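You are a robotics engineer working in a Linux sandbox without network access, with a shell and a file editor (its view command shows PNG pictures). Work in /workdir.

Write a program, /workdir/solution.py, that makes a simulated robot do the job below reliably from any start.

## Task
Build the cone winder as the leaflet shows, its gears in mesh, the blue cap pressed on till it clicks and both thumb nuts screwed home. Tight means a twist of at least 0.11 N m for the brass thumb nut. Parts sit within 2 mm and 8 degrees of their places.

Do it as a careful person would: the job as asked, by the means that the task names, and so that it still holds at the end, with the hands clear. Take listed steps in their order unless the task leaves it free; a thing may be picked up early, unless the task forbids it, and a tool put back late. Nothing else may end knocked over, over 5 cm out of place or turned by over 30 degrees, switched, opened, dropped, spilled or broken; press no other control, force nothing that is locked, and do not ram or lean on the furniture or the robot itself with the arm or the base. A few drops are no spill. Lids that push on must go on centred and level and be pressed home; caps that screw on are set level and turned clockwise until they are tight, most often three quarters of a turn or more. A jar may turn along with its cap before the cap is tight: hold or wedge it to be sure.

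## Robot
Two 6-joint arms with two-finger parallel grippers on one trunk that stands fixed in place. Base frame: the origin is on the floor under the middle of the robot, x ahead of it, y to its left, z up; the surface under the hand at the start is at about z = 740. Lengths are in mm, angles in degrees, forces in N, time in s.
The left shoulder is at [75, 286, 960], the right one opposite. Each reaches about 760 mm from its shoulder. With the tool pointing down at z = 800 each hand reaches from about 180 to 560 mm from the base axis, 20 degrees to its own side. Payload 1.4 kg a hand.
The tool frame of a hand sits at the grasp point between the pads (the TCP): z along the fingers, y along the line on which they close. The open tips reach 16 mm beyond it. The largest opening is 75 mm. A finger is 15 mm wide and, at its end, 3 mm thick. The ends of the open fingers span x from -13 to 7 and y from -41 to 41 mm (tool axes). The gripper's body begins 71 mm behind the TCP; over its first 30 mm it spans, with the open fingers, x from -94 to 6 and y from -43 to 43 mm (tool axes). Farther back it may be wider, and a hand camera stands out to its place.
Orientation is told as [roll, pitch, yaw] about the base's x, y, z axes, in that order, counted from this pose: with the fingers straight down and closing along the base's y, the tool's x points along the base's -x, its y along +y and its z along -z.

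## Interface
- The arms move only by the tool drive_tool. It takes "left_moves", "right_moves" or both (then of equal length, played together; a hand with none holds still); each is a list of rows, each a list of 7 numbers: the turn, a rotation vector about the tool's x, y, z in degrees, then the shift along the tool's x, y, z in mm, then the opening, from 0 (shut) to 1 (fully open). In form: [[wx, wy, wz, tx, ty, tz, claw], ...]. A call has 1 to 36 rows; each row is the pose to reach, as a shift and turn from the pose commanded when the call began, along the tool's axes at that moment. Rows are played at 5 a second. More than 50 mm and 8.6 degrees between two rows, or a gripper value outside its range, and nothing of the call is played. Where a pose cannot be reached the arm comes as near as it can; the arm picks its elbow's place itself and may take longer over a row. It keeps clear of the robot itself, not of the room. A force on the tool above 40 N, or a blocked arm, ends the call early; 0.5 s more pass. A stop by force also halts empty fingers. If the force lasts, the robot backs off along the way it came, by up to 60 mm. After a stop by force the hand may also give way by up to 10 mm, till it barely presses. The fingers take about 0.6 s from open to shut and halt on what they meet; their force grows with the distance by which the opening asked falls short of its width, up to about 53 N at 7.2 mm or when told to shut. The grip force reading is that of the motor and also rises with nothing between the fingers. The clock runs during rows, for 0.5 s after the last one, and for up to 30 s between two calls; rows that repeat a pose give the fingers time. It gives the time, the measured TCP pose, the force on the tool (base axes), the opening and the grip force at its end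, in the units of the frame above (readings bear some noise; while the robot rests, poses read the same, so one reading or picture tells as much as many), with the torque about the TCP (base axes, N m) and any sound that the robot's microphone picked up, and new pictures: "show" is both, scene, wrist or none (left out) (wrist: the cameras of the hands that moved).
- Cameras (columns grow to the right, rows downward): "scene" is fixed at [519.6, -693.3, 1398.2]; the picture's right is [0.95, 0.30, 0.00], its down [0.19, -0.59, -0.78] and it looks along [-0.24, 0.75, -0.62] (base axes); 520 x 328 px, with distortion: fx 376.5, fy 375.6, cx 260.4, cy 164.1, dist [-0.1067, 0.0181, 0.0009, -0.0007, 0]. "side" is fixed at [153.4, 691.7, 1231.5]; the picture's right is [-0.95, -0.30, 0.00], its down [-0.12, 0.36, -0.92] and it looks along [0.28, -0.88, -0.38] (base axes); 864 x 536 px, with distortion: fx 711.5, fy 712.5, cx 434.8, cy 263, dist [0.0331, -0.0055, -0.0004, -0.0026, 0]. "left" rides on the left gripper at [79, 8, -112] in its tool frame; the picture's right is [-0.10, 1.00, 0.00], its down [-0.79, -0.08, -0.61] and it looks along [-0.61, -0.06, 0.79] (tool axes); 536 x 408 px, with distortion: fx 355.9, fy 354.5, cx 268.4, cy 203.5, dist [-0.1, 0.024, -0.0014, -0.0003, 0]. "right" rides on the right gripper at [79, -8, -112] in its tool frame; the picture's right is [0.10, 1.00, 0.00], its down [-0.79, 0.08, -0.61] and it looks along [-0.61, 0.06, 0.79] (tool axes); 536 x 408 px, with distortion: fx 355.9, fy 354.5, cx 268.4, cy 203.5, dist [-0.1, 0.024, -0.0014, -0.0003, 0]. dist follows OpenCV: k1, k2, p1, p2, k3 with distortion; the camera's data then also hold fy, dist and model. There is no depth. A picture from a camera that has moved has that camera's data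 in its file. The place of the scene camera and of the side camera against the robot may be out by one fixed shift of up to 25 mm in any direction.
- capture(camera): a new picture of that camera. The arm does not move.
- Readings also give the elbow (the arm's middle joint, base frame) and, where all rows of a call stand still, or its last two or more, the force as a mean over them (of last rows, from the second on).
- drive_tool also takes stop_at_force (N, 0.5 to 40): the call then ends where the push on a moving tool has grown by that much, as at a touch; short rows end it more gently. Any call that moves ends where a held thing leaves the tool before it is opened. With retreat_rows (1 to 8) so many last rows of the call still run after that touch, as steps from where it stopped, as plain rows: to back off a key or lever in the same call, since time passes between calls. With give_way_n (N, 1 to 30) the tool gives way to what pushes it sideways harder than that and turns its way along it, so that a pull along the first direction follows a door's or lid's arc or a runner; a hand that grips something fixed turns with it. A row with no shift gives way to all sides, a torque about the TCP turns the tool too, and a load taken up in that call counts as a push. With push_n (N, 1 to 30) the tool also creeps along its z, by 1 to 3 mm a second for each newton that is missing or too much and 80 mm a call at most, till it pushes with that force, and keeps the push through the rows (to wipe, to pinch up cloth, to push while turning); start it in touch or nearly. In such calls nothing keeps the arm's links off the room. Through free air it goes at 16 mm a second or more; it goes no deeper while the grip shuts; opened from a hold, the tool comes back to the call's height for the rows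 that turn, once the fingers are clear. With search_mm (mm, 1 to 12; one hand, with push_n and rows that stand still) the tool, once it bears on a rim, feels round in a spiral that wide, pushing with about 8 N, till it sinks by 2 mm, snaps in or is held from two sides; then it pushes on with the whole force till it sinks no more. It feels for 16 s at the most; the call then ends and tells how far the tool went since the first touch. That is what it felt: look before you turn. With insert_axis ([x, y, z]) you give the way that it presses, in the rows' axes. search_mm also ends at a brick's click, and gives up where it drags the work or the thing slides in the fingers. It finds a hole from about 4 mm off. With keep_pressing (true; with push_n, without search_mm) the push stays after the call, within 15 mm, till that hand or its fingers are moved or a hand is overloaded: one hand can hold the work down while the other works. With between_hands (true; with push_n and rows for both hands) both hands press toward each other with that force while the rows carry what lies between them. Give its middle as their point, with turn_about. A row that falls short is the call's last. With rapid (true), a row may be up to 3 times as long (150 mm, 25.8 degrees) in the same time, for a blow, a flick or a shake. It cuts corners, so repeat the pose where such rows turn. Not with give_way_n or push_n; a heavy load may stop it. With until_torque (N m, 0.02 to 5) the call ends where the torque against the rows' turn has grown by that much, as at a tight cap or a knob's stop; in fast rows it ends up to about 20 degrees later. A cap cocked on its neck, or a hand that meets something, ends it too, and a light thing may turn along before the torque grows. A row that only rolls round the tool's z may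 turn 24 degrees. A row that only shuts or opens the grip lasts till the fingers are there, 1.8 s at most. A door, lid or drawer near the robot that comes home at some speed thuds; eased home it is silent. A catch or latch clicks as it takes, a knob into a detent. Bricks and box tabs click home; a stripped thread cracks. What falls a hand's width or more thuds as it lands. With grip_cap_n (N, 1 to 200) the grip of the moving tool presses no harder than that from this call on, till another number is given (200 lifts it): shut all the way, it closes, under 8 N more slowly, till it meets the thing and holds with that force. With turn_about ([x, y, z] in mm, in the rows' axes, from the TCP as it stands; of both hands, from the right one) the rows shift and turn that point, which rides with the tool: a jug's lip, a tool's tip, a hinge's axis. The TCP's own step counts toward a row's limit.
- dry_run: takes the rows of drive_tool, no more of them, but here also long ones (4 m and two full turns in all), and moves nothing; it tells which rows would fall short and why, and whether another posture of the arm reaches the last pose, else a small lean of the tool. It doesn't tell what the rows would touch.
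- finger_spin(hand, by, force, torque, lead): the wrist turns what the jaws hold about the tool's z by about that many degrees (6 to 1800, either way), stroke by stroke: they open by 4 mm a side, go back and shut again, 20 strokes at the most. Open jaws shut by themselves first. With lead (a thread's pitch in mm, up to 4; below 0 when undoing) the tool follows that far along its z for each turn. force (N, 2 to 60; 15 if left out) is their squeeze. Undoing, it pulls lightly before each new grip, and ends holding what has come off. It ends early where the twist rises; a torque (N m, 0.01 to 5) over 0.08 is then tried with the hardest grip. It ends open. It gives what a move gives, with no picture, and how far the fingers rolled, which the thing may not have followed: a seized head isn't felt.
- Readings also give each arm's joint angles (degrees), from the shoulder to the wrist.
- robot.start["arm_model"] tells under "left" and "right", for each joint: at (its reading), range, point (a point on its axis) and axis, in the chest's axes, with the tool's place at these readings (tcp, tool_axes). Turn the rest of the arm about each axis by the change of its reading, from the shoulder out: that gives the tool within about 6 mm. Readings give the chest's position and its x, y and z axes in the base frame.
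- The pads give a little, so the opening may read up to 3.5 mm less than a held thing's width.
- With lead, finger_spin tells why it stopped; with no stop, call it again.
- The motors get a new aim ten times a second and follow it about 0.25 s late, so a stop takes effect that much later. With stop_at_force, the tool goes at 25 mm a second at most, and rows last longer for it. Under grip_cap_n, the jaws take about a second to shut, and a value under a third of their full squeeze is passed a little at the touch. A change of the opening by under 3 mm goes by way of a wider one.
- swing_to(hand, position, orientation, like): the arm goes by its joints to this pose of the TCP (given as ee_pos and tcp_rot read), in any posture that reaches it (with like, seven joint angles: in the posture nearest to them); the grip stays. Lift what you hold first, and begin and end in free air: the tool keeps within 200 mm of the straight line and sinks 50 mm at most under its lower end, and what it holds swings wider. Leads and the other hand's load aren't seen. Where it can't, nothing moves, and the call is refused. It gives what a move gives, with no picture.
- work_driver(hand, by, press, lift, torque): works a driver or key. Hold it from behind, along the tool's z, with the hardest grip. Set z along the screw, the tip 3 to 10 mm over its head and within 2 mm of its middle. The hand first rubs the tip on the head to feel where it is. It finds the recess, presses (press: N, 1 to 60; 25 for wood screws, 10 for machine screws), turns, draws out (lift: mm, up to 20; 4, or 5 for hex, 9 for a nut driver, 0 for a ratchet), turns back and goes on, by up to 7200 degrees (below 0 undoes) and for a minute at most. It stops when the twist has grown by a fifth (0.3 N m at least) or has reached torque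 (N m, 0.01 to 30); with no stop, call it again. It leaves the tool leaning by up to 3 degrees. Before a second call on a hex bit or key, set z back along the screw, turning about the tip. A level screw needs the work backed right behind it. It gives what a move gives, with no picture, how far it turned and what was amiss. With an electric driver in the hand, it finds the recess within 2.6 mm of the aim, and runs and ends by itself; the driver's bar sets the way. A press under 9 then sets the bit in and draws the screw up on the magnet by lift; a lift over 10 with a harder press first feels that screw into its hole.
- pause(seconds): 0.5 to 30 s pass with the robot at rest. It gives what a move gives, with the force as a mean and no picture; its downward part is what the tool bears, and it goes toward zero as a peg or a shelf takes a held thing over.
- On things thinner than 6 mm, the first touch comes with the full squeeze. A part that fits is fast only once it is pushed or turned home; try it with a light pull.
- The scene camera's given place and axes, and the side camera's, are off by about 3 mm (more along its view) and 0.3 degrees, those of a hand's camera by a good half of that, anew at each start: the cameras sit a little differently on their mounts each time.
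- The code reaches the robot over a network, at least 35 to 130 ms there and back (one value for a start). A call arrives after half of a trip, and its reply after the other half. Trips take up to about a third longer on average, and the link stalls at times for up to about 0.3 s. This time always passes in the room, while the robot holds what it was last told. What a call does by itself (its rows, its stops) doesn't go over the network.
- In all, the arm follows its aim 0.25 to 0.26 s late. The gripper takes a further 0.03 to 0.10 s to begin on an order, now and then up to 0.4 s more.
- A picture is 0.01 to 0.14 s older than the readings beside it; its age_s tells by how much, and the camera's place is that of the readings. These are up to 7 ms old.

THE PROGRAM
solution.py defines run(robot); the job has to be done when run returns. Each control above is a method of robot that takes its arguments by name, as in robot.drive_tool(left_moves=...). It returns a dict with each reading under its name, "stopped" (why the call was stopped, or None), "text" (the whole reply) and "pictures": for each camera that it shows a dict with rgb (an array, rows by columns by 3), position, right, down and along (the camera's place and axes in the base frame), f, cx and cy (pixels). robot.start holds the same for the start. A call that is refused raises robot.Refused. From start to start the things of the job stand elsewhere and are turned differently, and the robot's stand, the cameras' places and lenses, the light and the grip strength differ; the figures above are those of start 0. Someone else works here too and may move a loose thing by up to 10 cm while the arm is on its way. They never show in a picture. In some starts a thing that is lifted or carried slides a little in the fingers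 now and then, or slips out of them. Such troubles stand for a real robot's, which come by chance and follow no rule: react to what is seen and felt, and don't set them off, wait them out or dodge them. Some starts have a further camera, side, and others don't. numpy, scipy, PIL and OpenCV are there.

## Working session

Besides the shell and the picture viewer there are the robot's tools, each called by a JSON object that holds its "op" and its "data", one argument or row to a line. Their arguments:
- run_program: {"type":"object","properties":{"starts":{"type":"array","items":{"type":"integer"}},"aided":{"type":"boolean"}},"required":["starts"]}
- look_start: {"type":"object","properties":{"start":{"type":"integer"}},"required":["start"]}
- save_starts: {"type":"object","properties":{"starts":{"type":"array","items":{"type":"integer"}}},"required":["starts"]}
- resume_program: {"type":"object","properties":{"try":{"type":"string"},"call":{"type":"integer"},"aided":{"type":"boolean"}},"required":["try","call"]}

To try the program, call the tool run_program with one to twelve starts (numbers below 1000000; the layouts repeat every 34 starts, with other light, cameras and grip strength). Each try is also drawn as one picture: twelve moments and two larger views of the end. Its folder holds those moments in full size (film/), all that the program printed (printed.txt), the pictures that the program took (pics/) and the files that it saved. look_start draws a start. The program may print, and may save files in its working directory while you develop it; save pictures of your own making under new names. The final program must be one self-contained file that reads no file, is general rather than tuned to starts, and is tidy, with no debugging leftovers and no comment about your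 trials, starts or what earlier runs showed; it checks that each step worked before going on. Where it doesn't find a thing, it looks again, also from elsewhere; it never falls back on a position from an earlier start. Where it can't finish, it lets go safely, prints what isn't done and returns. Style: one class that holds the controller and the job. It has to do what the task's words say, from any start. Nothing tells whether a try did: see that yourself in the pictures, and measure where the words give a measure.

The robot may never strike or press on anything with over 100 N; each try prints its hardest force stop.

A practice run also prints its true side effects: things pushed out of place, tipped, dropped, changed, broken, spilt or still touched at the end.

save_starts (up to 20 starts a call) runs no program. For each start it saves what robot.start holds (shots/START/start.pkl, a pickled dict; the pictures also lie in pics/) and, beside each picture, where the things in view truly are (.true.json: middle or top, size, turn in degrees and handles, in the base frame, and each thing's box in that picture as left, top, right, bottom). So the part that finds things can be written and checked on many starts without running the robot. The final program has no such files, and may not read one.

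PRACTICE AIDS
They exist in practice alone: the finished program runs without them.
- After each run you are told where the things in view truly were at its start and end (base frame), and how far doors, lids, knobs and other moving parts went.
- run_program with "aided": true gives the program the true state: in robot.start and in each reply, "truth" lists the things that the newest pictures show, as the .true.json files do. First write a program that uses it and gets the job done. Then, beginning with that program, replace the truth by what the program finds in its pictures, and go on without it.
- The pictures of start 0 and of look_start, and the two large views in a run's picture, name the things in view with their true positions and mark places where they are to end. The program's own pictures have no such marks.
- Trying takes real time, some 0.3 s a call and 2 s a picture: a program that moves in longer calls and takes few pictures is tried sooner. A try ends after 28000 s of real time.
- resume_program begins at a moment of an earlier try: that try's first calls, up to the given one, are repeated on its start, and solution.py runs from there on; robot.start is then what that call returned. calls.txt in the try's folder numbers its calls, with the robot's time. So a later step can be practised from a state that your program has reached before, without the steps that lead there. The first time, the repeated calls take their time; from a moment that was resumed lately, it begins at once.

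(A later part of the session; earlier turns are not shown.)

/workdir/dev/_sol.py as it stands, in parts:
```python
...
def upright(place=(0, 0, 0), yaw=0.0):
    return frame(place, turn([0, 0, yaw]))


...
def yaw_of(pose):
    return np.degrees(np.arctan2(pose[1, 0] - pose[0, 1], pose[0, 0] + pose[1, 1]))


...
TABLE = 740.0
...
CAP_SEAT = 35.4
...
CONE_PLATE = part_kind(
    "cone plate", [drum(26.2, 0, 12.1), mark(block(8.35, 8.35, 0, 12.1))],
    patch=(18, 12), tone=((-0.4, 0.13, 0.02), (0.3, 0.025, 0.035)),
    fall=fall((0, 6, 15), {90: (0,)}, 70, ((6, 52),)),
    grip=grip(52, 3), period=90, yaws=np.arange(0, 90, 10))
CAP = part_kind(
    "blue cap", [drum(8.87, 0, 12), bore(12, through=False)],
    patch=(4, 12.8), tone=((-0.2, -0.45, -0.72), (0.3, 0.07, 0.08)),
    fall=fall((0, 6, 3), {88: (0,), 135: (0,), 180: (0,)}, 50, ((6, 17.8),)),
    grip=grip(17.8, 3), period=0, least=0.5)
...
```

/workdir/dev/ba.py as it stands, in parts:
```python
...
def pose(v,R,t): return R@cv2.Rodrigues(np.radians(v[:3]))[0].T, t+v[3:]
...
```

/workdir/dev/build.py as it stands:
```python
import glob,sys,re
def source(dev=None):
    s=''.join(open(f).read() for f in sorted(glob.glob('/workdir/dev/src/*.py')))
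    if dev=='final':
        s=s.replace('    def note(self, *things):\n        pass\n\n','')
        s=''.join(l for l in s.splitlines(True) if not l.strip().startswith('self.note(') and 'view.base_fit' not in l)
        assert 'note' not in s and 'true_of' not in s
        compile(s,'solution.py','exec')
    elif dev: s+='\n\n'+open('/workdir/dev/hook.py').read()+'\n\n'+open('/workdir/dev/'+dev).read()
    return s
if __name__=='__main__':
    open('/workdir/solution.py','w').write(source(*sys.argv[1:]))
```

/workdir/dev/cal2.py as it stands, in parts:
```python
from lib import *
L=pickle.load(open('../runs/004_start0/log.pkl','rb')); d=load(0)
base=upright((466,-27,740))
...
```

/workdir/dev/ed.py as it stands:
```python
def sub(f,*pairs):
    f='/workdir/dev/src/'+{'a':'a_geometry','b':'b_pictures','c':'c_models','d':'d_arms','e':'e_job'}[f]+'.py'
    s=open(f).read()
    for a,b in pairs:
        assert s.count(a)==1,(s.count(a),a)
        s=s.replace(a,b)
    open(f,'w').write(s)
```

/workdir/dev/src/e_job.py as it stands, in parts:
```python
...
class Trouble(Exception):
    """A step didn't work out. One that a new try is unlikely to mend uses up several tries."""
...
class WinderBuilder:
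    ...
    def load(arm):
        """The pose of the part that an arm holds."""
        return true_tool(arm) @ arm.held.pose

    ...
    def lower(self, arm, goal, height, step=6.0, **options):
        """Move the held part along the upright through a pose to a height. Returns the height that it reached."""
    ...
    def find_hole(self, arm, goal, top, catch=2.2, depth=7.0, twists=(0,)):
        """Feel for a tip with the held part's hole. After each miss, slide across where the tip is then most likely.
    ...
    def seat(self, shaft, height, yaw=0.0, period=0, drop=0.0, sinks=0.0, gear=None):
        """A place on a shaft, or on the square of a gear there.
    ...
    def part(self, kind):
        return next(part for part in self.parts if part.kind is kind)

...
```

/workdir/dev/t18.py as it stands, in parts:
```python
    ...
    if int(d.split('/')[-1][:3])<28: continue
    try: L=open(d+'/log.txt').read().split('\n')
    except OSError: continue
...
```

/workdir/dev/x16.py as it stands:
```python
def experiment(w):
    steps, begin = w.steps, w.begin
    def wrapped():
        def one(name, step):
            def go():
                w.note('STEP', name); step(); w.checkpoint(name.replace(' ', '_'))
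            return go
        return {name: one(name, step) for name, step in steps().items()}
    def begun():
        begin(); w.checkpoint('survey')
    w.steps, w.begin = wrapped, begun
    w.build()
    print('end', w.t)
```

```bash
cd /workdir/dev; cat src/c_models.py
```

```text
# ---------------------------------------------------------------- the winder

TABLE = 740.0
BENCH = ((205, 720), (-440, 300))
PLATE = 13.7
LEFT_SHAFT = Record(at=(0, 53.3), top=74.6)
MIDDLE_SHAFT = Record(at=(0, -7.33), top=44.2)
SPINDLE = Record(at=(0, -45.35), top=135.0)
TAB = Record(at=(-42.1, -86.15), top=29.0)
SHAFTS = (LEFT_SHAFT, MIDDLE_SHAFT, SPINDLE)
WASHER = 15.3
GEAR_SEAT = 15.9
CAP_SEAT = 35.4
SQUARE_SEAT = 50.0
CONE_SEAT = 62.1
CRANK_YAW = -90.0
PITCH = 1.25
NUT_ON_TIP = 4.1
NUT_TRAVEL = 7.3
UPRIGHT = 8.0


def part_kind(name, solids, patch, tone, grip=None, fall=None, period=360.0, yaws=(0,), grain=1.5, least=0.38):
    """A kind of part. Its frame lies at its foot, on the axis of its hole.

    patch is the radius and height of a ring on its top and tone the mean and spread of the colour seen there.
    period is the turn after which it fits again. It is sought at yaws on a grid of grain, and a sighting
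    from afar needs a score of least.
    """
    return Record(name=name, model=shape(*solids), height=max(solid.high for solid in solids), patch=patch,
                  tone=np.array(tone), grip=grip, fall=fall, period=period, yaws=yaws, grain=grain, least=least)


def grip(width, floor, at=(0, 0), yaws=None):
    """How a part is held: its width, a point between the pads, the finger tips' depth below it, and the turns allowed."""
    return Record(width=width, at=np.array([*at, floor + 6.0]), below=6.0, yaws=yaws)


def fall(core, lies, tips_at, holds):
    """How a part may lie after a fall, and how it is stood up again.

    core is the middle (x, z) and radius of a plain piece of its body. lies lists the leans at which it comes to
    rest, each with its turns about its own axis. Let go at a lean under tips_at, it drops back onto its foot.
    holds lists the heights at which it may be gripped, each with its width there.
    """
    return Record(core=np.array([core[0], 0.0, core[1]]), radius=core[2], lies=lies, tips_at=tips_at, holds=holds)


def bore(height, radius=4.1, through=True):
    return mark(drum(radius, 0, height, rims=(True, through)))


BASE = part_kind(
    "base",
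    [block(59.6, 104.6, PLATE - 12, PLATE - 2.35, at=(0, -2.75), rounded=True, sign=-1, trust=0.5),
     mark(block(6.15, 37.75, 0, PLATE, at=(-49.0, 17.25), sign=1)),
     block(3.0, 7.03, PLATE, TAB.top, at=TAB.at, trust=0.4),
     *[mark(drum(3.8, 0, PLATE + 0.5, at=at, sign=1, trust=0.6))
       for at in ((-50.05, 92.3), (50.05, 92.3), (50.05, -98.25), (-50.05, -48.25))],
     *[mark(drum(10.15, 0, WASHER, at=shaft.at, sign=1)) for shaft in SHAFTS],
     *[drum(3.95, WASHER, shaft.top, at=shaft.at, rims=(False, False), trust=0.4) for shaft in SHAFTS]],
    patch=(32, PLATE), tone=((-0.45, -0.31, -0.2), (0.25, 0.045, 0.04)), grain=3.0)
SMALL_GEAR = part_kind(
    "small gear",
    [teeth(12, [(11.7, 1.95), (15, 1.65), (17.3, 0.7)], 9.8), drum(11.13, 9.8, 33.05), block(7.78, 7.78, 33.05, 43.3),
     bore(43.3, 4.0)],
    patch=(6, 25), tone=((-0.2, -0.1, -0.19), (0.25, 0.035, 0.05)),
    fall=fall((0, 18, 5), {100: (0, 10, 20), 180: (0,)}, 43, ((21, 22.2), (27, 22.2), (5, 34))),
    grip=grip(22.2, 13), period=90, yaws=np.arange(0, 90, 7.5))
BRASS_GEAR = part_kind(
    "brass gear",
    [teeth(18, [(19.1, 2.0), (22.5, 1.67), (24.8, 0.77)], 8.9), drum(10.1, 8.9, 17.9), bore(17.9)],
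    patch=(15, 9), tone=((-0.42, 0.055, 0.22), (0.33, 0.03, 0.085)),
    fall=fall((0, 6, 9), {90: (0,), 160: (0, 7, 14), 180: (0,)}, 70, ((15, 20.2), (4.5, 49))),
    grip=grip(20.2, 10.5), period=20, yaws=(0, 5, 10, 15))
LARGE_GEAR = part_kind(
    "large gear",
    [teeth(30, [(34.1, 1.96), (37.5, 1.66), (39.8, 0.76)], 9.5), drum(12.1, 9.5, 33.8), block(7.8, 7.8, 33.8, 45.0),
     bore(45.0)],
    patch=(27, 9.5), tone=((-0.4, 0.58, -0.23), (0.3, 0.09, 0.05)),
    fall=fall((0, 9, 16), {130: (0, 4, 8), 180: (0,)}, 70, ((21, 24.2), (28, 24.2))),
    grip=grip(24.2, 13), period=180, yaws=(0, 3, 6, 9))
CRANK = part_kind(
    "crank",
    [block(13.07, 13.07, 0, 11.7), mark(block(8.7, 8.7, 0, 11.7)), block(24.4, 8.65, 0, 8.7, at=(-37.45, 0)),
     drum(8.85, 8.7, 48, at=(-51.1, 0), rims=(True, False)),
     drum(8.85, 48, 53, 4.9, at=(-51.1, 0), rims=(False, True))],
    patch=(11, 11.8), tone=((-0.62, -0.14, -0.26), (0.2, 0.03, 0.04)),
    fall=fall((-28, 4, 3), {93: (90, 270), 90: (180,), 145: (0,)}, 35, ((26, 17.7), (38, 17.7))),
    grip=grip(17.7, 14, at=(-51.1, 0)), yaws=np.arange(0, 360, 5), least=0.48)
CONE_PLATE = part_kind(
    "cone plate", [drum(26.2, 0, 12.1), mark(block(8.35, 8.35, 0, 12.1))],
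    patch=(18, 12), tone=((-0.4, 0.13, 0.02), (0.3, 0.025, 0.035)),
    fall=fall((0, 6, 15), {90: (0,)}, 70, ((6, 52),)),
    grip=grip(52, 3), period=90, yaws=np.arange(0, 90, 10))
CAP = part_kind(
    "blue cap", [drum(8.87, 0, 12), bore(12, through=False)],
    patch=(4, 12.8), tone=((-0.2, -0.45, -0.72), (0.3, 0.07, 0.08)),
    fall=fall((0, 6, 3), {88: (0,), 135: (0,), 180: (0,)}, 50, ((6, 17.8),)),
    grip=grip(17.8, 3), period=0, least=0.5)
CONE = part_kind(
    "cone", [drum(20.15, 0, 12.4, rims=(True, False)), drum(20.15, 12.4, 60, 12.1, rims=(False, True)), bore(60, 4.7)],
    patch=(6, 35), tone=((0.03, 0.035, 0.065), (0.25, 0.035, 0.03)),
    fall=fall((0, 27, 7), {85: (0,), 99: (0,), 180: (0,)}, 38, ((8, 40),)),
    grip=grip(40, 3), period=0)
NUT = part_kind(
    "thumb nut",
    [drum(10.5, 0, 5.2, rims=(True, False), trust=0.6), drum(13.4, 5.2, 14, rims=(True, False)),
     drum(13.4, 14, 14.8, 12.6, rims=(False, True)), bore(14.8, 4.65)],
    patch=(9, 14.8), tone=((-0.14, 0.05, 0.31), (0.35, 0.03, 0.08)),
    fall=fall((0, 9, 6), {90: (0,), 125: (0,), 155: (0,), 180: (0,)}, 48, ((10, 26),)),
    grip=grip(26, 4), period=0)
GUIDE = part_kind(
    "yarn guide",
    [block(14.8, 10.8, 0, 17.7), drum(5.3, 17.7, 75, rims=(True, False)), block(9.5, 3.5, 75, 93.5, trust=0.0)],
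    patch=(9, 17), tone=((-0.62, -0.29, -0.21), (0.2, 0.05, 0.04)),
    fall=fall((0, 35, 2), {82: (0, 90), 95: (0, 90)}, 24, ((38, 10.4), (50, 10.4), (62, 10.4))),
    grip=grip(10.4, 42, yaws=(-8, 0, 8, 172, 180, 188)), period=180, yaws=np.arange(0, 180, 10), least=0.5)
KINDS = (LARGE_GEAR, CAP, CONE_PLATE, BRASS_GEAR, CRANK, GUIDE, SMALL_GEAR, CONE, NUT, NUT)
# What the hands keep clear of: the robot's own slab and shoulders and, counted from the winder's base,
# the other kit on its left and the slanting leaflet behind it.
TRUNK = shape(block(120, 435, 0, 882, at=(52, 0)), *[drum(75, 882, 1020, at=(75, y)) for y in (-286, 286)])
SURROUNDINGS = shape(block(105, 200, 0, 43, at=(0, 480)),
                     *[block(100, 400, 0, high, at=(235 + 0.85 * high, 0)) for high in (20, 60, 100, 140)])


# ---------------------------------------------------------------- the hand

PAD = np.array([1.4, 0.0, 10.0])
WIDEST = 75.0
FINGERS_DOWN = np.diag([-1.0, 1.0, -1.0])


def finger_outline(gap):
    """The silhouette of both fingers, as the hand's own camera sees them."""
    back = np.array([[6.8, 2.76, 13], [6.8, 5.06, 0], [6.8, 6.96, -11], [6.8, 9.24, -17], [6.8, 20.56, -44]])
    front = np.array([[-14, -0.27, 4], [-26, 0.38, -10], [-42, 1.73, -26]])
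    tip = np.array([[6.8, 0.5, 14.43], [6.8, 1.7, 14.43]])
    return shape(*[line((points + [0, gap / 2, 0]) * [1, side, 1], np.array(outward) * [1, side, 1])
                   for side in (-1, 1) for points, outward in ((back, (0, 1, 0)), (front, (0, -1, 0)), (tip, (0, 0, 1)))])


def box_corners(xs, ys, zs):
    return np.array([(x, y, z) for x in xs for y in ys for z in zs], float)


def hand_hulls(gap):
    """The fingers and the palm, in the tool's frame."""
    finger = np.array([[6.8, 0, 16], [6.8, 2.3, 16], [-4, 0, 16], [-4, 2.3, 16], [6.8, 0, -10], [6.8, 23.5, -48],
                       [6.8, 23.5, -62], [6.8, 3, -62], [-45, 2, -28], [-45, 3, -62], [-45, 15, -62]])
    fingers = [(finger + [0, gap / 2, 0]) * [1, side, 1] for side in (-1, 1)]
    return [hull(points) for points in (*fingers, box_corners((-94, 8), (-50, 50), (-58, -100)))]


def hand_points(gap):
    """Points on the hand's surface in the tool's frame: those of the fingers and those of its body."""
    fingers = []
    for z in np.linspace(16, -62, 17):
        front = np.interp(z, (-58, -43, -30, -20, 0, 16), (-94, -67, -47, -35, -17, -4))
        thick = np.interp(z, (-48, -12, 0, 16), (23.5, 7.2, 5.0, 2.3))
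        share = np.linspace(0, 1, int((6.8 - front) / 8) + 3)
        fingers += [(6.8 + (front - 6.8) * k, thick + (min(thick, 5 + 8 * (z < -50)) - thick) * k, z) for k in share]
        fingers += [(6.8, 0, z), (front, 0, z), (6.8, thick / 2, z)]
    fingers = np.vstack([(np.array(fingers) + [0, gap / 2, 0]) * [1, side, 1] for side in (-1, 1)])
    across = np.linspace(-43, 43, 13)
    body = [box_corners((7, -4, -15, -75, -85, -94), across, [-62]), box_corners(range(-69, -15, 7), across, [-71]),
            box_corners((7, -94), across, (-80, -101)), box_corners((-20, -45, -70), (-43, 43), (-85, -101)),
            box_corners((-15, -73, -125), (-29, 0, 29), (-140, -190)), box_corners(range(0, 70, 10), [0], [-120]),
            box_corners((68, 88, 108), (-22, 0, 22), (-104, -122, -142))]
    return fingers, np.vstack(body)


def hand_pose(point, yaw, tilt):
    """The tool's pose with the pads' middle at a point, heading along yaw and the fingers tilted outward."""
    axes = turn([0, 0, yaw]) @ turn([0, -tilt, 0]) @ FINGERS_DOWN
    return frame(np.asarray(point, float) - axes @ PAD, axes)


def grip_pose(grip, pose, yaw, tilt):
    """The tool's pose that holds a part which rests at a pose."""
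    lowest = 6 * np.cos(np.radians(tilt)) + 5.4 * np.sin(np.radians(abs(tilt)))
    return hand_pose(carry(pose, grip.at) + [0, 0, lowest - grip.below], yaw, tilt)


def rise_over(kind, grip, pose):
    """How far the finger tips have to rise from a grip to pass over the part."""
    return grip.below - lowest_point(kind.model, -pose[:3, :3]) - grip.at @ pose[2, :3]


def squeezed(pose, grip):
    """Where a part at a pose in the tool's frame comes to lie when the fingers shut on it."""
    point, axis = carry(pose, grip.at), pose[:3, 2]
    return frame(point * [1, 0, 1], turn(np.degrees(np.cross(axis, axis * [1, 0, 1])))) @ frame(-point) @ pose


def crowding(room):
    """A cost that grows as the room round the hand shrinks; above 100 it doesn't fit."""
    return np.interp(room, (-3, 0, 2, 5, 12), (200, 30, 8, 2.5, 0))


def toppling(kind, lean):
    """A cost for letting a part go at a lean."""
    return np.interp(lean, (0, kind.fall.tips_at / 2, kind.fall.tips_at, 90, 100, 180), (0, 2, 32, 30, 46, 75))


def heading_of(tool):
    return np.degrees(np.arctan2(-tool[0, 1], tool[1, 1]))


def tilt_of(tool):
    return np.degrees(np.arctan2(-tool[..., 2, 0], -tool[..., 2, 2]))
```

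```bash
cd /workdir/dev; grep -H " seated " ../runs/0[23]*/log.txt | awk '{for(i=1;i<=NF;i++) if ($i ~ /^0\.[0-9][0-9]$/) {if ($i<0.42) print; break}}' | sed 's/..\/runs\///; s/\/log.txt//' | cut -c1-170 | tail -70
```

```text
026_start59:[252 611/966] seated small gear 0.15 16.70 [ 0.   0.   3.4 -0.   0.  30. ] T405,-83,754 y132 t104 f730
026_start59:[308 742/1120] seated small gear 0.14 14.32 [-0.4 -0.4  3.1  0.1 -0.2 22.5] T405,-83,754 y132 t104 f730
026_start59:[364 877/1274] seated small gear 0.15 15.71 [-0.5 -0.2  5.6  0.  -0.1 23.4] T405,-83,754 y132 t104 f730
026_start61:[71 135/342] seated large gear 0.12 28.39 [-0.4 -0.4 58.5  0.  -0.   9.1] T542,124,763 y-83 t0 f740
029_start65:[58 112/278] seated brass gear 0.10 16.91 [-0.2  0.1  9.9  0.  -0.   9.4] T519,-241,749 y-87 t0 f740
029_start65:[120 197/393] seated large gear 0.10 21.01 [-0.1  0.  58.9  0.  -0.1  4. ] T433,160,763 y-105 t0 f740
029_start65:[178 270/492] seated crank 0.19 37.00 [-0.4 -0.8 11.6 -3.7 -1.1  0.5] T360,81,766 y-102 t0 f740
029_start65:[239 358/600] seated blue cap 0.26 9.78 [ 0.2 -0.   7.3  0.   0.   0. ] T310,97,747 y-60 t0 f740
029_start67:[116 205/399] seated crank 0.16 30.94 [-0.2 -0.5  3.8  0.5 -0.3 -0.2] T431,117,766 y-98 t0 f740
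029_start67:[169 284/499] seated blue cap 0.34 11.22 [-0.5 -0.1 -0.9  0.  -0.   0. ] T316,121,747 y-47 t0 f740
029_start67:[216 354/574] seated cone plate 0.32 34.20 [-0.6 -0.3 -2.  -0.1  0.1 -1.3] T347,-96,746 y-87 t0 f740
029_start69:[58 127/307] seated brass gear 0.09 16.20 [-0.5 -0.   9.6  0.1 -0.   9.5] T523,-246,749 y-73 t0 f740
029_start69:[188 304/546] seated cone plate 0.28 30.00 [-0.4  0.  -1.2 -0.   0.   0.3] T371,-97,746 y-93 t0 f740
029_start74:[81 145/311] seated large gear 0.10 25.50 [ 0.  -0.1 58.8 -0.  -0.   8.9] T478,133,763 y-93 t0 f740
029_start74:[137 218/407] seated crank 0.16 29.85 [-0.   0.4 11.1 -7.2 -0.4 -0.6] T450,139,766 y-95 t0 f740
031_start76:[32 66/106] seated small gear 0.12 16.86 [ 0.3  0.   7.8 -0.   0.1  0.8] T387,-185,762 y-84 t0 f740
031_start76:[132 233/380] seated crank 0.16 30.31 [-0.1  0.2 12.2 -7.8  0.4 -0.2] T349,193,766 y-99 t0 f740
031_start76:[228 414/680] seated cone 0.11 4.45 [-0.1  0.1 72.9  0.   0.  -0. ] T297,-168,757 y-112 t99 f729
031_start76:[313 578/965] seated thumb nut 0.20 11.49 [-0.2 -0.1 -0.1  0.   0.  -0. ] T256,57,747 y-60 t0 f740;339,75,747 y-82 t0 f740
031_start76:[355 644/1080] seated thumb nut 0.17 9.69 [-0.3 -0.3  2.5  0.  -0.   0. ] T303,47,747 y-76 t0 f740;465,26,818 y-60 t0 f810
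031_start76:[401 717/1208] seated yarn guide 0.11 11.03 [ 0.2  0.2 11.1 -0.   0.1  1. ] T408,-219,787 y-138 t0 f740
031_start77:[52 98/161] seated brass gear 0.11 18.98 [-0.6  0.4  9.6  0.  -0.   4.9] T505,-60,763 y33 t180 f754
032_start78:[196 311/795] seated crank 0.39 79.93 [ -0.2  -0.6   0.6  -7.    1.  -10.6] T564,52,815 y-88 t6 f785
032_start83:[79 140/349] seated large gear 0.15 29.42 [ 0.2  0.1 58.7  0.1 -0.   9. ] T535,125,763 y-91 t0 f740
032_start83:[199 310/727] seated cone 0.16 3.29 [-0.  -0.1 72.8  0.  -0.   0. ] T335,-285,770 y-124 t0 f740
032_start84:[42 96/259] seated brass gear 0.10 16.48 [-0.4 -0.  -0.9  0.  -0.  -0.4] T589,-342,749 y-87 t0 f740
032_start85:[62 118/310] seated large gear 0.14 34.31 [-0.4 -0.1 58.4  0.1 -0.1 -1. ] T447,135,763 y-98 t0 f740
032_start86:[45 104/291] seated brass gear 0.11 19.81 [-0.3  0.1  9.8  0.  -0.   6.2] T437,-308,749 y-72 t0 f740
033_start101:[327 571/1187] seated thumb nut 0.15 8.56 [-0.1  0.  -0.1 -0.   0.  -0. ] T465,26,810 y-70 t0 f803;280,2,747 y-118 t0 f740
033_start90:[128 198/472] seated crank 0.40 85.98 [-0.1 -0.4  1.4 -6.4  1.1  0.5] T465,52,815 y-90 t6 f785
033_start91:[447 818/1590] seated yarn guide 0.11 9.39 [ 0.6  0.   8.4 -0.   0.1  0.7] T599,-391,748 y-116 t96 f733
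033_start91:[499 911/1741] seated yarn guide 0.11 11.01 [-0.1  0.2 10.4 -0.1 -0.   0.2] T599,-391,748 y-116 t96 f733
033_start91:[558 1015/1907] seated yarn guide 0.12 10.29 [-0.2  0.  10.  -0.  -0.   0.4] T599,-391,748 y-116 t96 f733
033_start91:[590 1083/2019] seated yarn guide 0.10 10.47 [ 0.8 -0.1  8.6  0.   0.1  0.3] T599,-391,748 y-116 t96 f733
033_start92:[481 807/1666] seated thumb nut 0.10 4.34 [-0.1 -0.1  3.   0.  -0.   0. ] T565,-73,871 y-146 t0 f864;565,26,810 y-99 t0 f803
033_start93:[505 840/1668] seated thumb nut 0.29 14.06 [ 0.3 -0.7 -0.1  0.   0.  -0. ] T565,-73,870 y138 t0 f863;565,26,810 y-121 t0 f803
033_start93:[558 972/1914] seated thumb nut 0.33 16.25 [ 0.3 -0.7 -0.2  0.   0.  -0. ] T565,-73,870 y138 t0 f863;565,26,810 y-121 t0 f803
033_start94:[345 593/1292] seated thumb nut 0.17 10.79 [ 0.   0.1  0.2 -0.   0.   0. ] T456,-47,780 y-151 t124 f761;465,-24,810 y-68 t0 f803
033_start94:[433 805/1689] seated thumb nut 0.19 11.61 [ 0.3 -0.1 11.2  0.   0.   0. ] T456,-47,780 y-151 t124 f761;465,-24,810 y-68 t0 f803
033_start94:[505 967/1994] seated thumb nut 0.22 13.36 [-0.4 -0.2 13.2  0.  -0.1  0. ] T456,-47,780 y-151 t124 f761;465,-24,810 y-68 t0 f803
033_start94:[577 1126/2297] seated thumb nut 0.18 11.34 [-0.  -0.3 14.   0.  -0.1  0. ] T456,-47,780 y-151 t124 f761;465,-24,810 y-68 t0 f803
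033_start94:[649 1286/2580] seated thumb nut 0.17 11.11 [ 0.3  0.  11.2  0.  -0.   0. ] T456,-47,780 y-151 t124 f761;465,-24,810 y-68 t0 f803
033_start94:[721 1442/2847] seated thumb nut 0.19 11.40 [ 0.4 -0.1 11.4  0.   0.   0. ] T456,-47,780 y-151 t124 f761;465,-24,810 y-68 t0 f803
033_start94:[793 1597/3128] seated thumb nut 0.20 12.25 [-0.5 -0.1 13.   0.  -0.1  0. ] T456,-47,780 y-151 t124 f761;465,-24,810 y-68 t0 f803
033_start94:[865 1753/3406] seated thumb nut 0.17 10.92 [-0.4  0.  13.3 -0.  -0.1  0. ] T456,-47,780 y-151 t124 f761;465,-24,810 y-68 t0 f803
033_start94:[937 1908/3675] seated thumb nut 0.18 11.59 [-0.2 -0.2 13.7  0.  -0.1 -0. ] T456,-47,780 y-151 t124 f761;465,-24,810 y-68 t0 f803
033_start94:[1009 2070/3943] seated thumb nut 0.18 11.30 [ 0.2  0.1 11.2  0.   0.   0. ] T456,-47,780 y-151 t124 f761;465,-24,810 y-68 t0 f803
033_start94:[1081 2222/4188] seated thumb nut 0.19 11.81 [-0.4 -0.1 13.4  0.  -0.1  0. ] T456,-47,780 y-151 t124 f761;465,-24,810 y-68 t0 f803
033_start94:[1153 2380/4428] seated thumb nut 0.18 10.84 [-0.2  0.2 13.8 -0.  -0.  -0. ] T456,-47,780 y-151 t124 f761;465,-24,810 y-68 t0 f803
033_start94:[1225 2531/4643] seated thumb nut 0.19 12.02 [ 0.2  0.1 11.3 -0.  -0.  -0. ] T456,-47,780 y-151 t124 f761;465,-24,810 y-68 t0 f803
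033_start94:[1297 2684/4822] seated thumb nut 0.20 12.38 [ 0.2  0.1 11.4  0.  -0.   0. ] T456,-47,780 y-151 t124 f761;465,-24,810 y-68 t0 f803
033_start94:[1369 2837/5001] seated thumb nut 0.20 12.56 [ 0.1 -0.5 -0.3  0.   0.   0. ] T456,-47,780 y-151 t124 f761;465,-24,810 y-68 t0 f803
033_start94:[1441 2991/5189] seated thumb nut 0.19 11.78 [-0.4 -0.1 13.5  0.  -0.1  0. ] T456,-47,780 y-151 t124 f761;465,-24,810 y-68 t0 f803
033_start94:[1513 3141/5365] seated thumb nut 0.20 12.55 [ 0.5 -0.1 11.6  0.   0.   0. ] T456,-47,780 y-151 t124 f761;465,-24,810 y-68 t0 f803
033_start94:[1585 3288/5547] seated thumb nut 0.18 11.52 [ 0.5 -0.1 11.4  0.   0.1 -0. ] T456,-47,780 y-151 t124 f761;465,-24,810 y-68 t0 f803
033_start94:[1657 3444/5759] seated thumb nut 0.19 11.79 [ 0.2  0.1 11.3  0.   0.   0. ] T456,-47,780 y-151 t124 f761;465,-24,810 y-68 t0 f803
033_start94:[1729 3599/5955] seated thumb nut 0.20 12.64 [ 0.2  0.1 11.3 -0.  -0.1 -0. ] T456,-47,780 y-151 t124 f761;465,-24,810 y-68 t0 f803
033_start94:[1801 3750/6150] seated thumb nut 0.21 12.97 [ 0.4 -0.1 11.4  0.   0.   0. ] T456,-47,780 y-151 t124 f761;465,-24,810 y-68 t0 f803
033_start94:[1873 3910/6368] seated thumb nut 0.18 11.37 [-0.1  0.2 14.2 -0.  -0.   0. ] T456,-47,780 y-151 t124 f761;465,-24,810 y-68 t0 f803
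033_start94:[1945 4065/6580] seated thumb nut 0.21 13.06 [-0.5 -0.  13.2  0.  -0.1  0. ] T456,-47,780 y-151 t124 f761;465,-24,810 y-68 t0 f803
033_start94:[2003 4169/6707] seated thumb nut 0.19 11.84 [ 0.  -0.3 -0.1  0.   0.  -0. ] T456,-47,780 y-151 t124 f761;465,-24,810 y-68 t0 f803
033_start97:[67 121/294] seated large gear 0.13 27.47 [-0.1 -0.2 59.1  0.  -0.  -0.1] T557,126,763 y-80 t0 f740
033_start98:[86 151/367] seated large gear 0.33 129.45 [ -0.3  -1.    2.6  -0.3  -0.5 -88.3] T515,-24,779 y-91 t0 f756
033_start98:[93 160/381] seated large gear 0.11 23.95 [ 0.1 -0.1  7.4  0.  -0.  -0. ] T515,-24,779 y-91 t0 f756
033_start98:[509 941/1840] seated yarn guide 0.31 29.67 [ -0.2  -0.1   0.3  -0.2   0.  179.2] T473,-163,801 y90 t0 f754
033_start98:[513 946/1848] seated yarn guide 0.38 36.03 [-0.3 -0.3  0.2  0.2  0.  -0.2] T473,-163,801 y90 t0 f754
033_start99:[224 358/807] seated thumb nut 0.20 11.67 [-0.3 -0.2 13.3  0.  -0.  -0. ] T243,13,747 y-93 t0 f740;385,-22,747 y-57 t0 f740
035_start91:[84 150/264] seated large gear 0.29 112.41 [ -0.1  -1.    0.1  -0.1   0.6 -86.6] T515,-24,779 y-90 t0 f756
035_start98:[523 910/1200] seated yarn guide 0.34 33.12 [ -0.3  -0.2   0.1  -0.2   0.  178.7] T473,-163,801 y89 t0 f754
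035_start98:[527 915/1204] seated yarn guide 0.38 36.32 [-0.4 -0.3  0.1  0.2  0.  -0.6] T473,-163,801 y89 t0 f754
```

```bash
cd /workdir/dev; python - <<'E'
import glob,re,collections,numpy as np,pickle
D=collections.defaultdict(list)
for f in sorted(glob.glob('../runs/0[23]*/log.txt')):
    if int(f.split('/')[2][:3])<24: continue
    for l in open(f):
        m=re.search(r'\] seated ([a-z ]+) (0\.\d\d) ([\d.]+) \[(.*?)\] T(.*)',l)
        if not m: continue
        T=[list(map(int,t.split()[0].split(','))) for t in m.group(5).split(';') if t]
        on=any(t[0] in range(460,470) or t[0] in range(510,520) or t[0] in range(560,570) or m.group(1)=='yarn guide' for t in T if t[2]>(795 if m.group(1) in('yarn guide','thumb nut','cone','crank') else 763.5))
        D[m.group(1),on].append((float(m.group(2)),float(m.group(4).split()[2])))
for k in sorted(D):
    a=np.array(D[k]); print(k,len(a),np.percentile(a[:,0],[0,5,25,50,100]),np.percentile(a[:,1],[0,5,50,95,100]))
st,log=pickle.load(open('../runs/035_start93/log.pkl','rb'))
print(repr(log[150][2]['heard']), 'heard' in log[149][2])
E
```

```text
('blue cap', False) 9 [0.23  0.234 0.24  0.24  0.34 ] [-0.9  0.7  3.4 11.8 14.8]
('blue cap', True) 47 [0.46  0.549 0.65  0.69  0.76 ] [-1.   -0.7   0.3   1.57  1.8 ]
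('brass gear', False) 8 [0.08   0.0835 0.09   0.1    0.11  ] [-0.9   0.22  9.6  10.42 10.7 ]
('brass gear', True) 53 [0.54 0.58 0.61 0.65 0.75] [0.1 0.4 0.8 1.8 2.4]
('cone', False) 2 [0.11   0.1125 0.1225 0.135  0.16  ] [72.8   72.805 72.85  72.895 72.9  ]
('cone', True) 43 [0.51  0.542 0.6   0.62  0.72 ] [0.   0.4  0.8  1.97 2.2 ]
('cone plate', False) 2 [0.28  0.282 0.29  0.3   0.32 ] [-2.   -1.96 -1.6  -1.24 -1.2 ]
('cone plate', True) 46 [0.5  0.54 0.58 0.62 0.72] [-0.7   -0.675 -0.2    0.1    0.2  ]
('crank', False) 4 [0.16 0.16 0.16 0.16 0.19] [ 3.8    4.895 11.35  12.11  12.2  ]
('crank', True) 51 [0.39  0.435 0.5   0.53  0.65 ] [0.4 0.6 1.1 2.3 2.8]
('large gear', False) 9 [0.09  0.094 0.1   0.13  0.16 ] [58.   58.16 58.7  59.02 59.1 ]
('large gear', True) 55 [0.11  0.561 0.695 0.72  0.77 ] [-0.2  -0.1   0.4   1.03  7.4 ]
('small gear', False) 8 [0.12   0.12   0.1275 0.14   0.15  ] [-1.    -0.825  4.5   10.14  11.4  ]
('small gear', True) 55 [0.53  0.557 0.6   0.62  0.69 ] [-0.3  -0.2   0.4   1.63  1.9 ]
('thumb nut', False) 2 [0.2 0.2 0.2 0.2 0.2] [-0.1   0.57  6.6  12.63 13.3 ]
('thumb nut', True) 100 [0.1  0.17 0.21 0.59 0.73] [-1.7   -1.115  0.3   13.405 14.2  ]
('yarn guide', False) 5 [0.1   0.102 0.11  0.11  0.12 ] [ 8.4   8.44 10.   10.96 11.1 ]
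('yarn guide', True) 31 [0.31  0.36  0.485 0.54  0.63 ] [-0.2   0.05  2.6   5.5   6.3 ]
'snap' False
```

```bash
cd /workdir/dev; cp -r src src_bak5; python - <<'E'
from ed import sub
sub('e',
("""        self.reply = robot.start

""","""        self.reply = robot.start
        self.clicked = False

"""),
("""        self.reply = reply
        for arm""","""        self.reply, heard = reply, reply.get("heard") or ""
        self.clicked = "snap" in heard or (self.clicked and "pop" not in heard)
        for arm"""),
('''        """Look whether a part is on its shaft, and whether it is down on its seat."""
''','''        """Look whether a part is on its shaft, and whether it is down on its seat.

        The cap and the cone plate need a clearer sighting, as what lies under them looks somewhat like them.
        """
'''),
("""        height = best.pose[2, 3] - seat.pose[2, 3]
        part.seated = best.support > 0.35 and -4 - seat.sinks < height < 4
        height = np.clip(height, -seat.sinks, 0) if part.seated else height
        part.pose = upright(start[:3, 3] + [0, 0, height], yaw_of(best.pose))
        if best.support <= 0.35:
            part.pose = None
""","""        there, height = best.support > (0.42 if kind is CAP or kind is CONE_PLATE else 0.28), (best.pose - start)[2, 3]
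        part.seated = there and -4 - seat.sinks < height < 4 and (self.clicked or kind is not CAP)
        height = np.clip(height, -seat.sinks, 0) if part.seated else height
        part.pose = upright(start[:3, 3] + [0, 0, height], yaw_of(best.pose)) if there else None
"""),
("""        self.find_hole(arm, goal, seat.top, depth=5)
        for depth in (12, 20, 28, 36, 46):
            reached = self.lower(arm, goal, CAP_SEAT - depth)
            if "snap" in self.reply["text"]:
                self.lower(arm, goal, reached - 2, 20)
                return goal
        raise Trouble("the blue cap didn't click")
""","""        self.clicked = False
        self.find_hole(arm, goal, seat.top, depth=5)
        for depth in (12, 20, 28, 36, 46):
            if not self.clicked:
                self.lower(arm, goal, CAP_SEAT - depth)
        if not self.clicked:
            raise Trouble("the blue cap didn't click")
        self.lower(arm, goal, self.load(arm)[2, 3] - TABLE - 2, 20)
        return goal
"""))
E
grep -h -B1 "heard: snap" ../runs/03[2-5]*/log.txt | grep -v "^--" | grep -v heard | cut -c1-120 | head -40
```

```text
[218 345/861]   lowered to 15.40 [ 1.8  1.2 17.9  0.2 -0.4  0. ] [-3.1, -1.1, 7.4] 16.60
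[121 207/501]   lowered to 15.40 [ 1.   0.1 18.5  0.3 -0.3  0.1] [-1.5, -0.3, 8.0] 16.20
[273 395/981]   lowered to 23.40 [ 1.  -0.6 11.8 -0.3 -0.7 -0.3] [-1.0, 0.5, 7.8] 16.10
[129 223/549]   hole 0 0 [ 0.9 -0. ] [0.1 0. ] 8.25
[135 214/476]   lowered to 15.40 [ 1.5  1.6 19.1  0.4 -0.4 -0.1] [2.7, 1.5, 8.6] 16.30
[158 258/611]   lowered to 23.40 [ 0.8  0.7 12.  -0.  -0.8  0.1] [-2.6, -1.7, 7.8] 16.30
[171 279/675]   hole 1 0 [-0.7 -1.9] [-1.1  1.5] 7.13
[142 228/558]   lowered to 23.40 [ 0.9  1.1 12.6  0.4 -0.3 -0.1] [-1.3, -0.3, 4.4] 16.40
[132 218/540]   lowered to 15.40 [ 1.6  0.2 20.  -0.2 -0.5  0.2] [-5.8, -1.8, 10.0] 16.30
[127 203/500]   lowered to 23.40 [ 0.8  0.2 12.3 -0.3 -0.  -0. ] [-3.7, 2.5, 4.4] 16.40
[134 215/534]   lowered to 23.40 [ 0.3  0.5 13.1  0.  -0.4  0.2] [-5.0, -1.9, 7.4] 16.40
[149 239/593]   lowered to 15.40 [ 1.  -1.4 19.8 -0.6 -0.2 -0.1] [0.5, 0.9, 8.6] 17.10
[150 238/543]   lowered to 23.40 [ 0.2 -1.2 10.2 -0.3 -0.5 -0.2] [-3.5, 3.1, 4.8] 16.70
[148 228/535]   lowered to 23.40 [ 1.   0.2 12.   0.3 -0.3 -0.1] [-0.7, -0.4, 6.1] 16.80
[135 215/499]   lowered to 15.40 [ 1.1  1.6 19.2  0.4 -0.4 -0.1] [0.6, 0.4, 8.1] 16.40
[149 236/574]   lowered to 15.40 [ 0.5  0.3 19.  -0.2 -0.7  0.1] [-4.8, -1.3, 6.6] 16.60
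[147 228/537]   lowered to 23.40 [ 1.8  0.1 12.4 -0.  -0.5  0. ] [-1.3, 0.9, 6.4] 16.60
[131 211/512]   hole 1 0 [-1.8 -1. ] [-0.3  1.7] 7.13
[134 214/503]   lowered to 15.40 [ 1.9  0.5 19.3  0.5 -0.3 -0.1] [-1.0, -0.3, 7.0] 16.40
[140 239/556]   lowered to 23.40 [ 0.8 -0.1 11.9  0.  -0.2 -0.1] [0.7, 0.3, 6.4] 16.70
[197 353/786]   lowered to 15.40 [ 1.5  0.4 18.3  0.2 -0.5 -0. ] [0.7, -0.2, 7.5] 16.90
[150 243/566]   lowered to 23.40 [ 0.9  1.5 11.2  0.  -0.4  0. ] [0.6, 0.9, 5.8] 16.40
[134 219/430]   lowered to 23.40 [ 0.9  0.7 12.1  0.2 -0.3  0. ] [-0.4, -0.3, 5.4] 16.30
[152 246/459]   lowered to 15.40 [ 1.4  1.2 19.8  0.2 -0.5  0. ] [-4.8, -2.3, 8.3] 16.80
[150 233/427]   hole 0 0 [0.3 1.9] [1.4 1.2] 1.69
[180 285/503]   lowered to -0.60 [-0.3 -0.2 34.1 -0.1  0.1 -0.1] [-7.2, 4.2, 12.4] 16.30
[134 218/422]   lowered to 15.40 [ 0.6  0.9 18.6  0.2 -0.  -0.3] [0.7, 0.7, 8.8] 16.30
[154 248/465]   lowered to 15.40 [ 1.4  1.1 19.   0.4 -0.3  0.1] [0.8, 1.3, 8.3] 16.60
[148 242/442]   lowered to 23.40 [ 1.4 -0.2 11.8  0.1 -0.5 -0. ] [0.8, 0.5, 5.2] 17.00
```

```bash
cd /workdir/dev; python - <<'E'
from ed import sub
sub('e',("(12, 20, 28, 36, 46)","(12, 20, 28, 36, 46, 58)"))
E
python build.py x16.py; python -c "import ast;ast.parse(open('/workdir/solution.py').read())"; df -h /workdir | tail -1; du -sh /workdir/runs
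```

```text
/dev/vda        252G   12G   70G  14% /
9.2G	/workdir/runs
```

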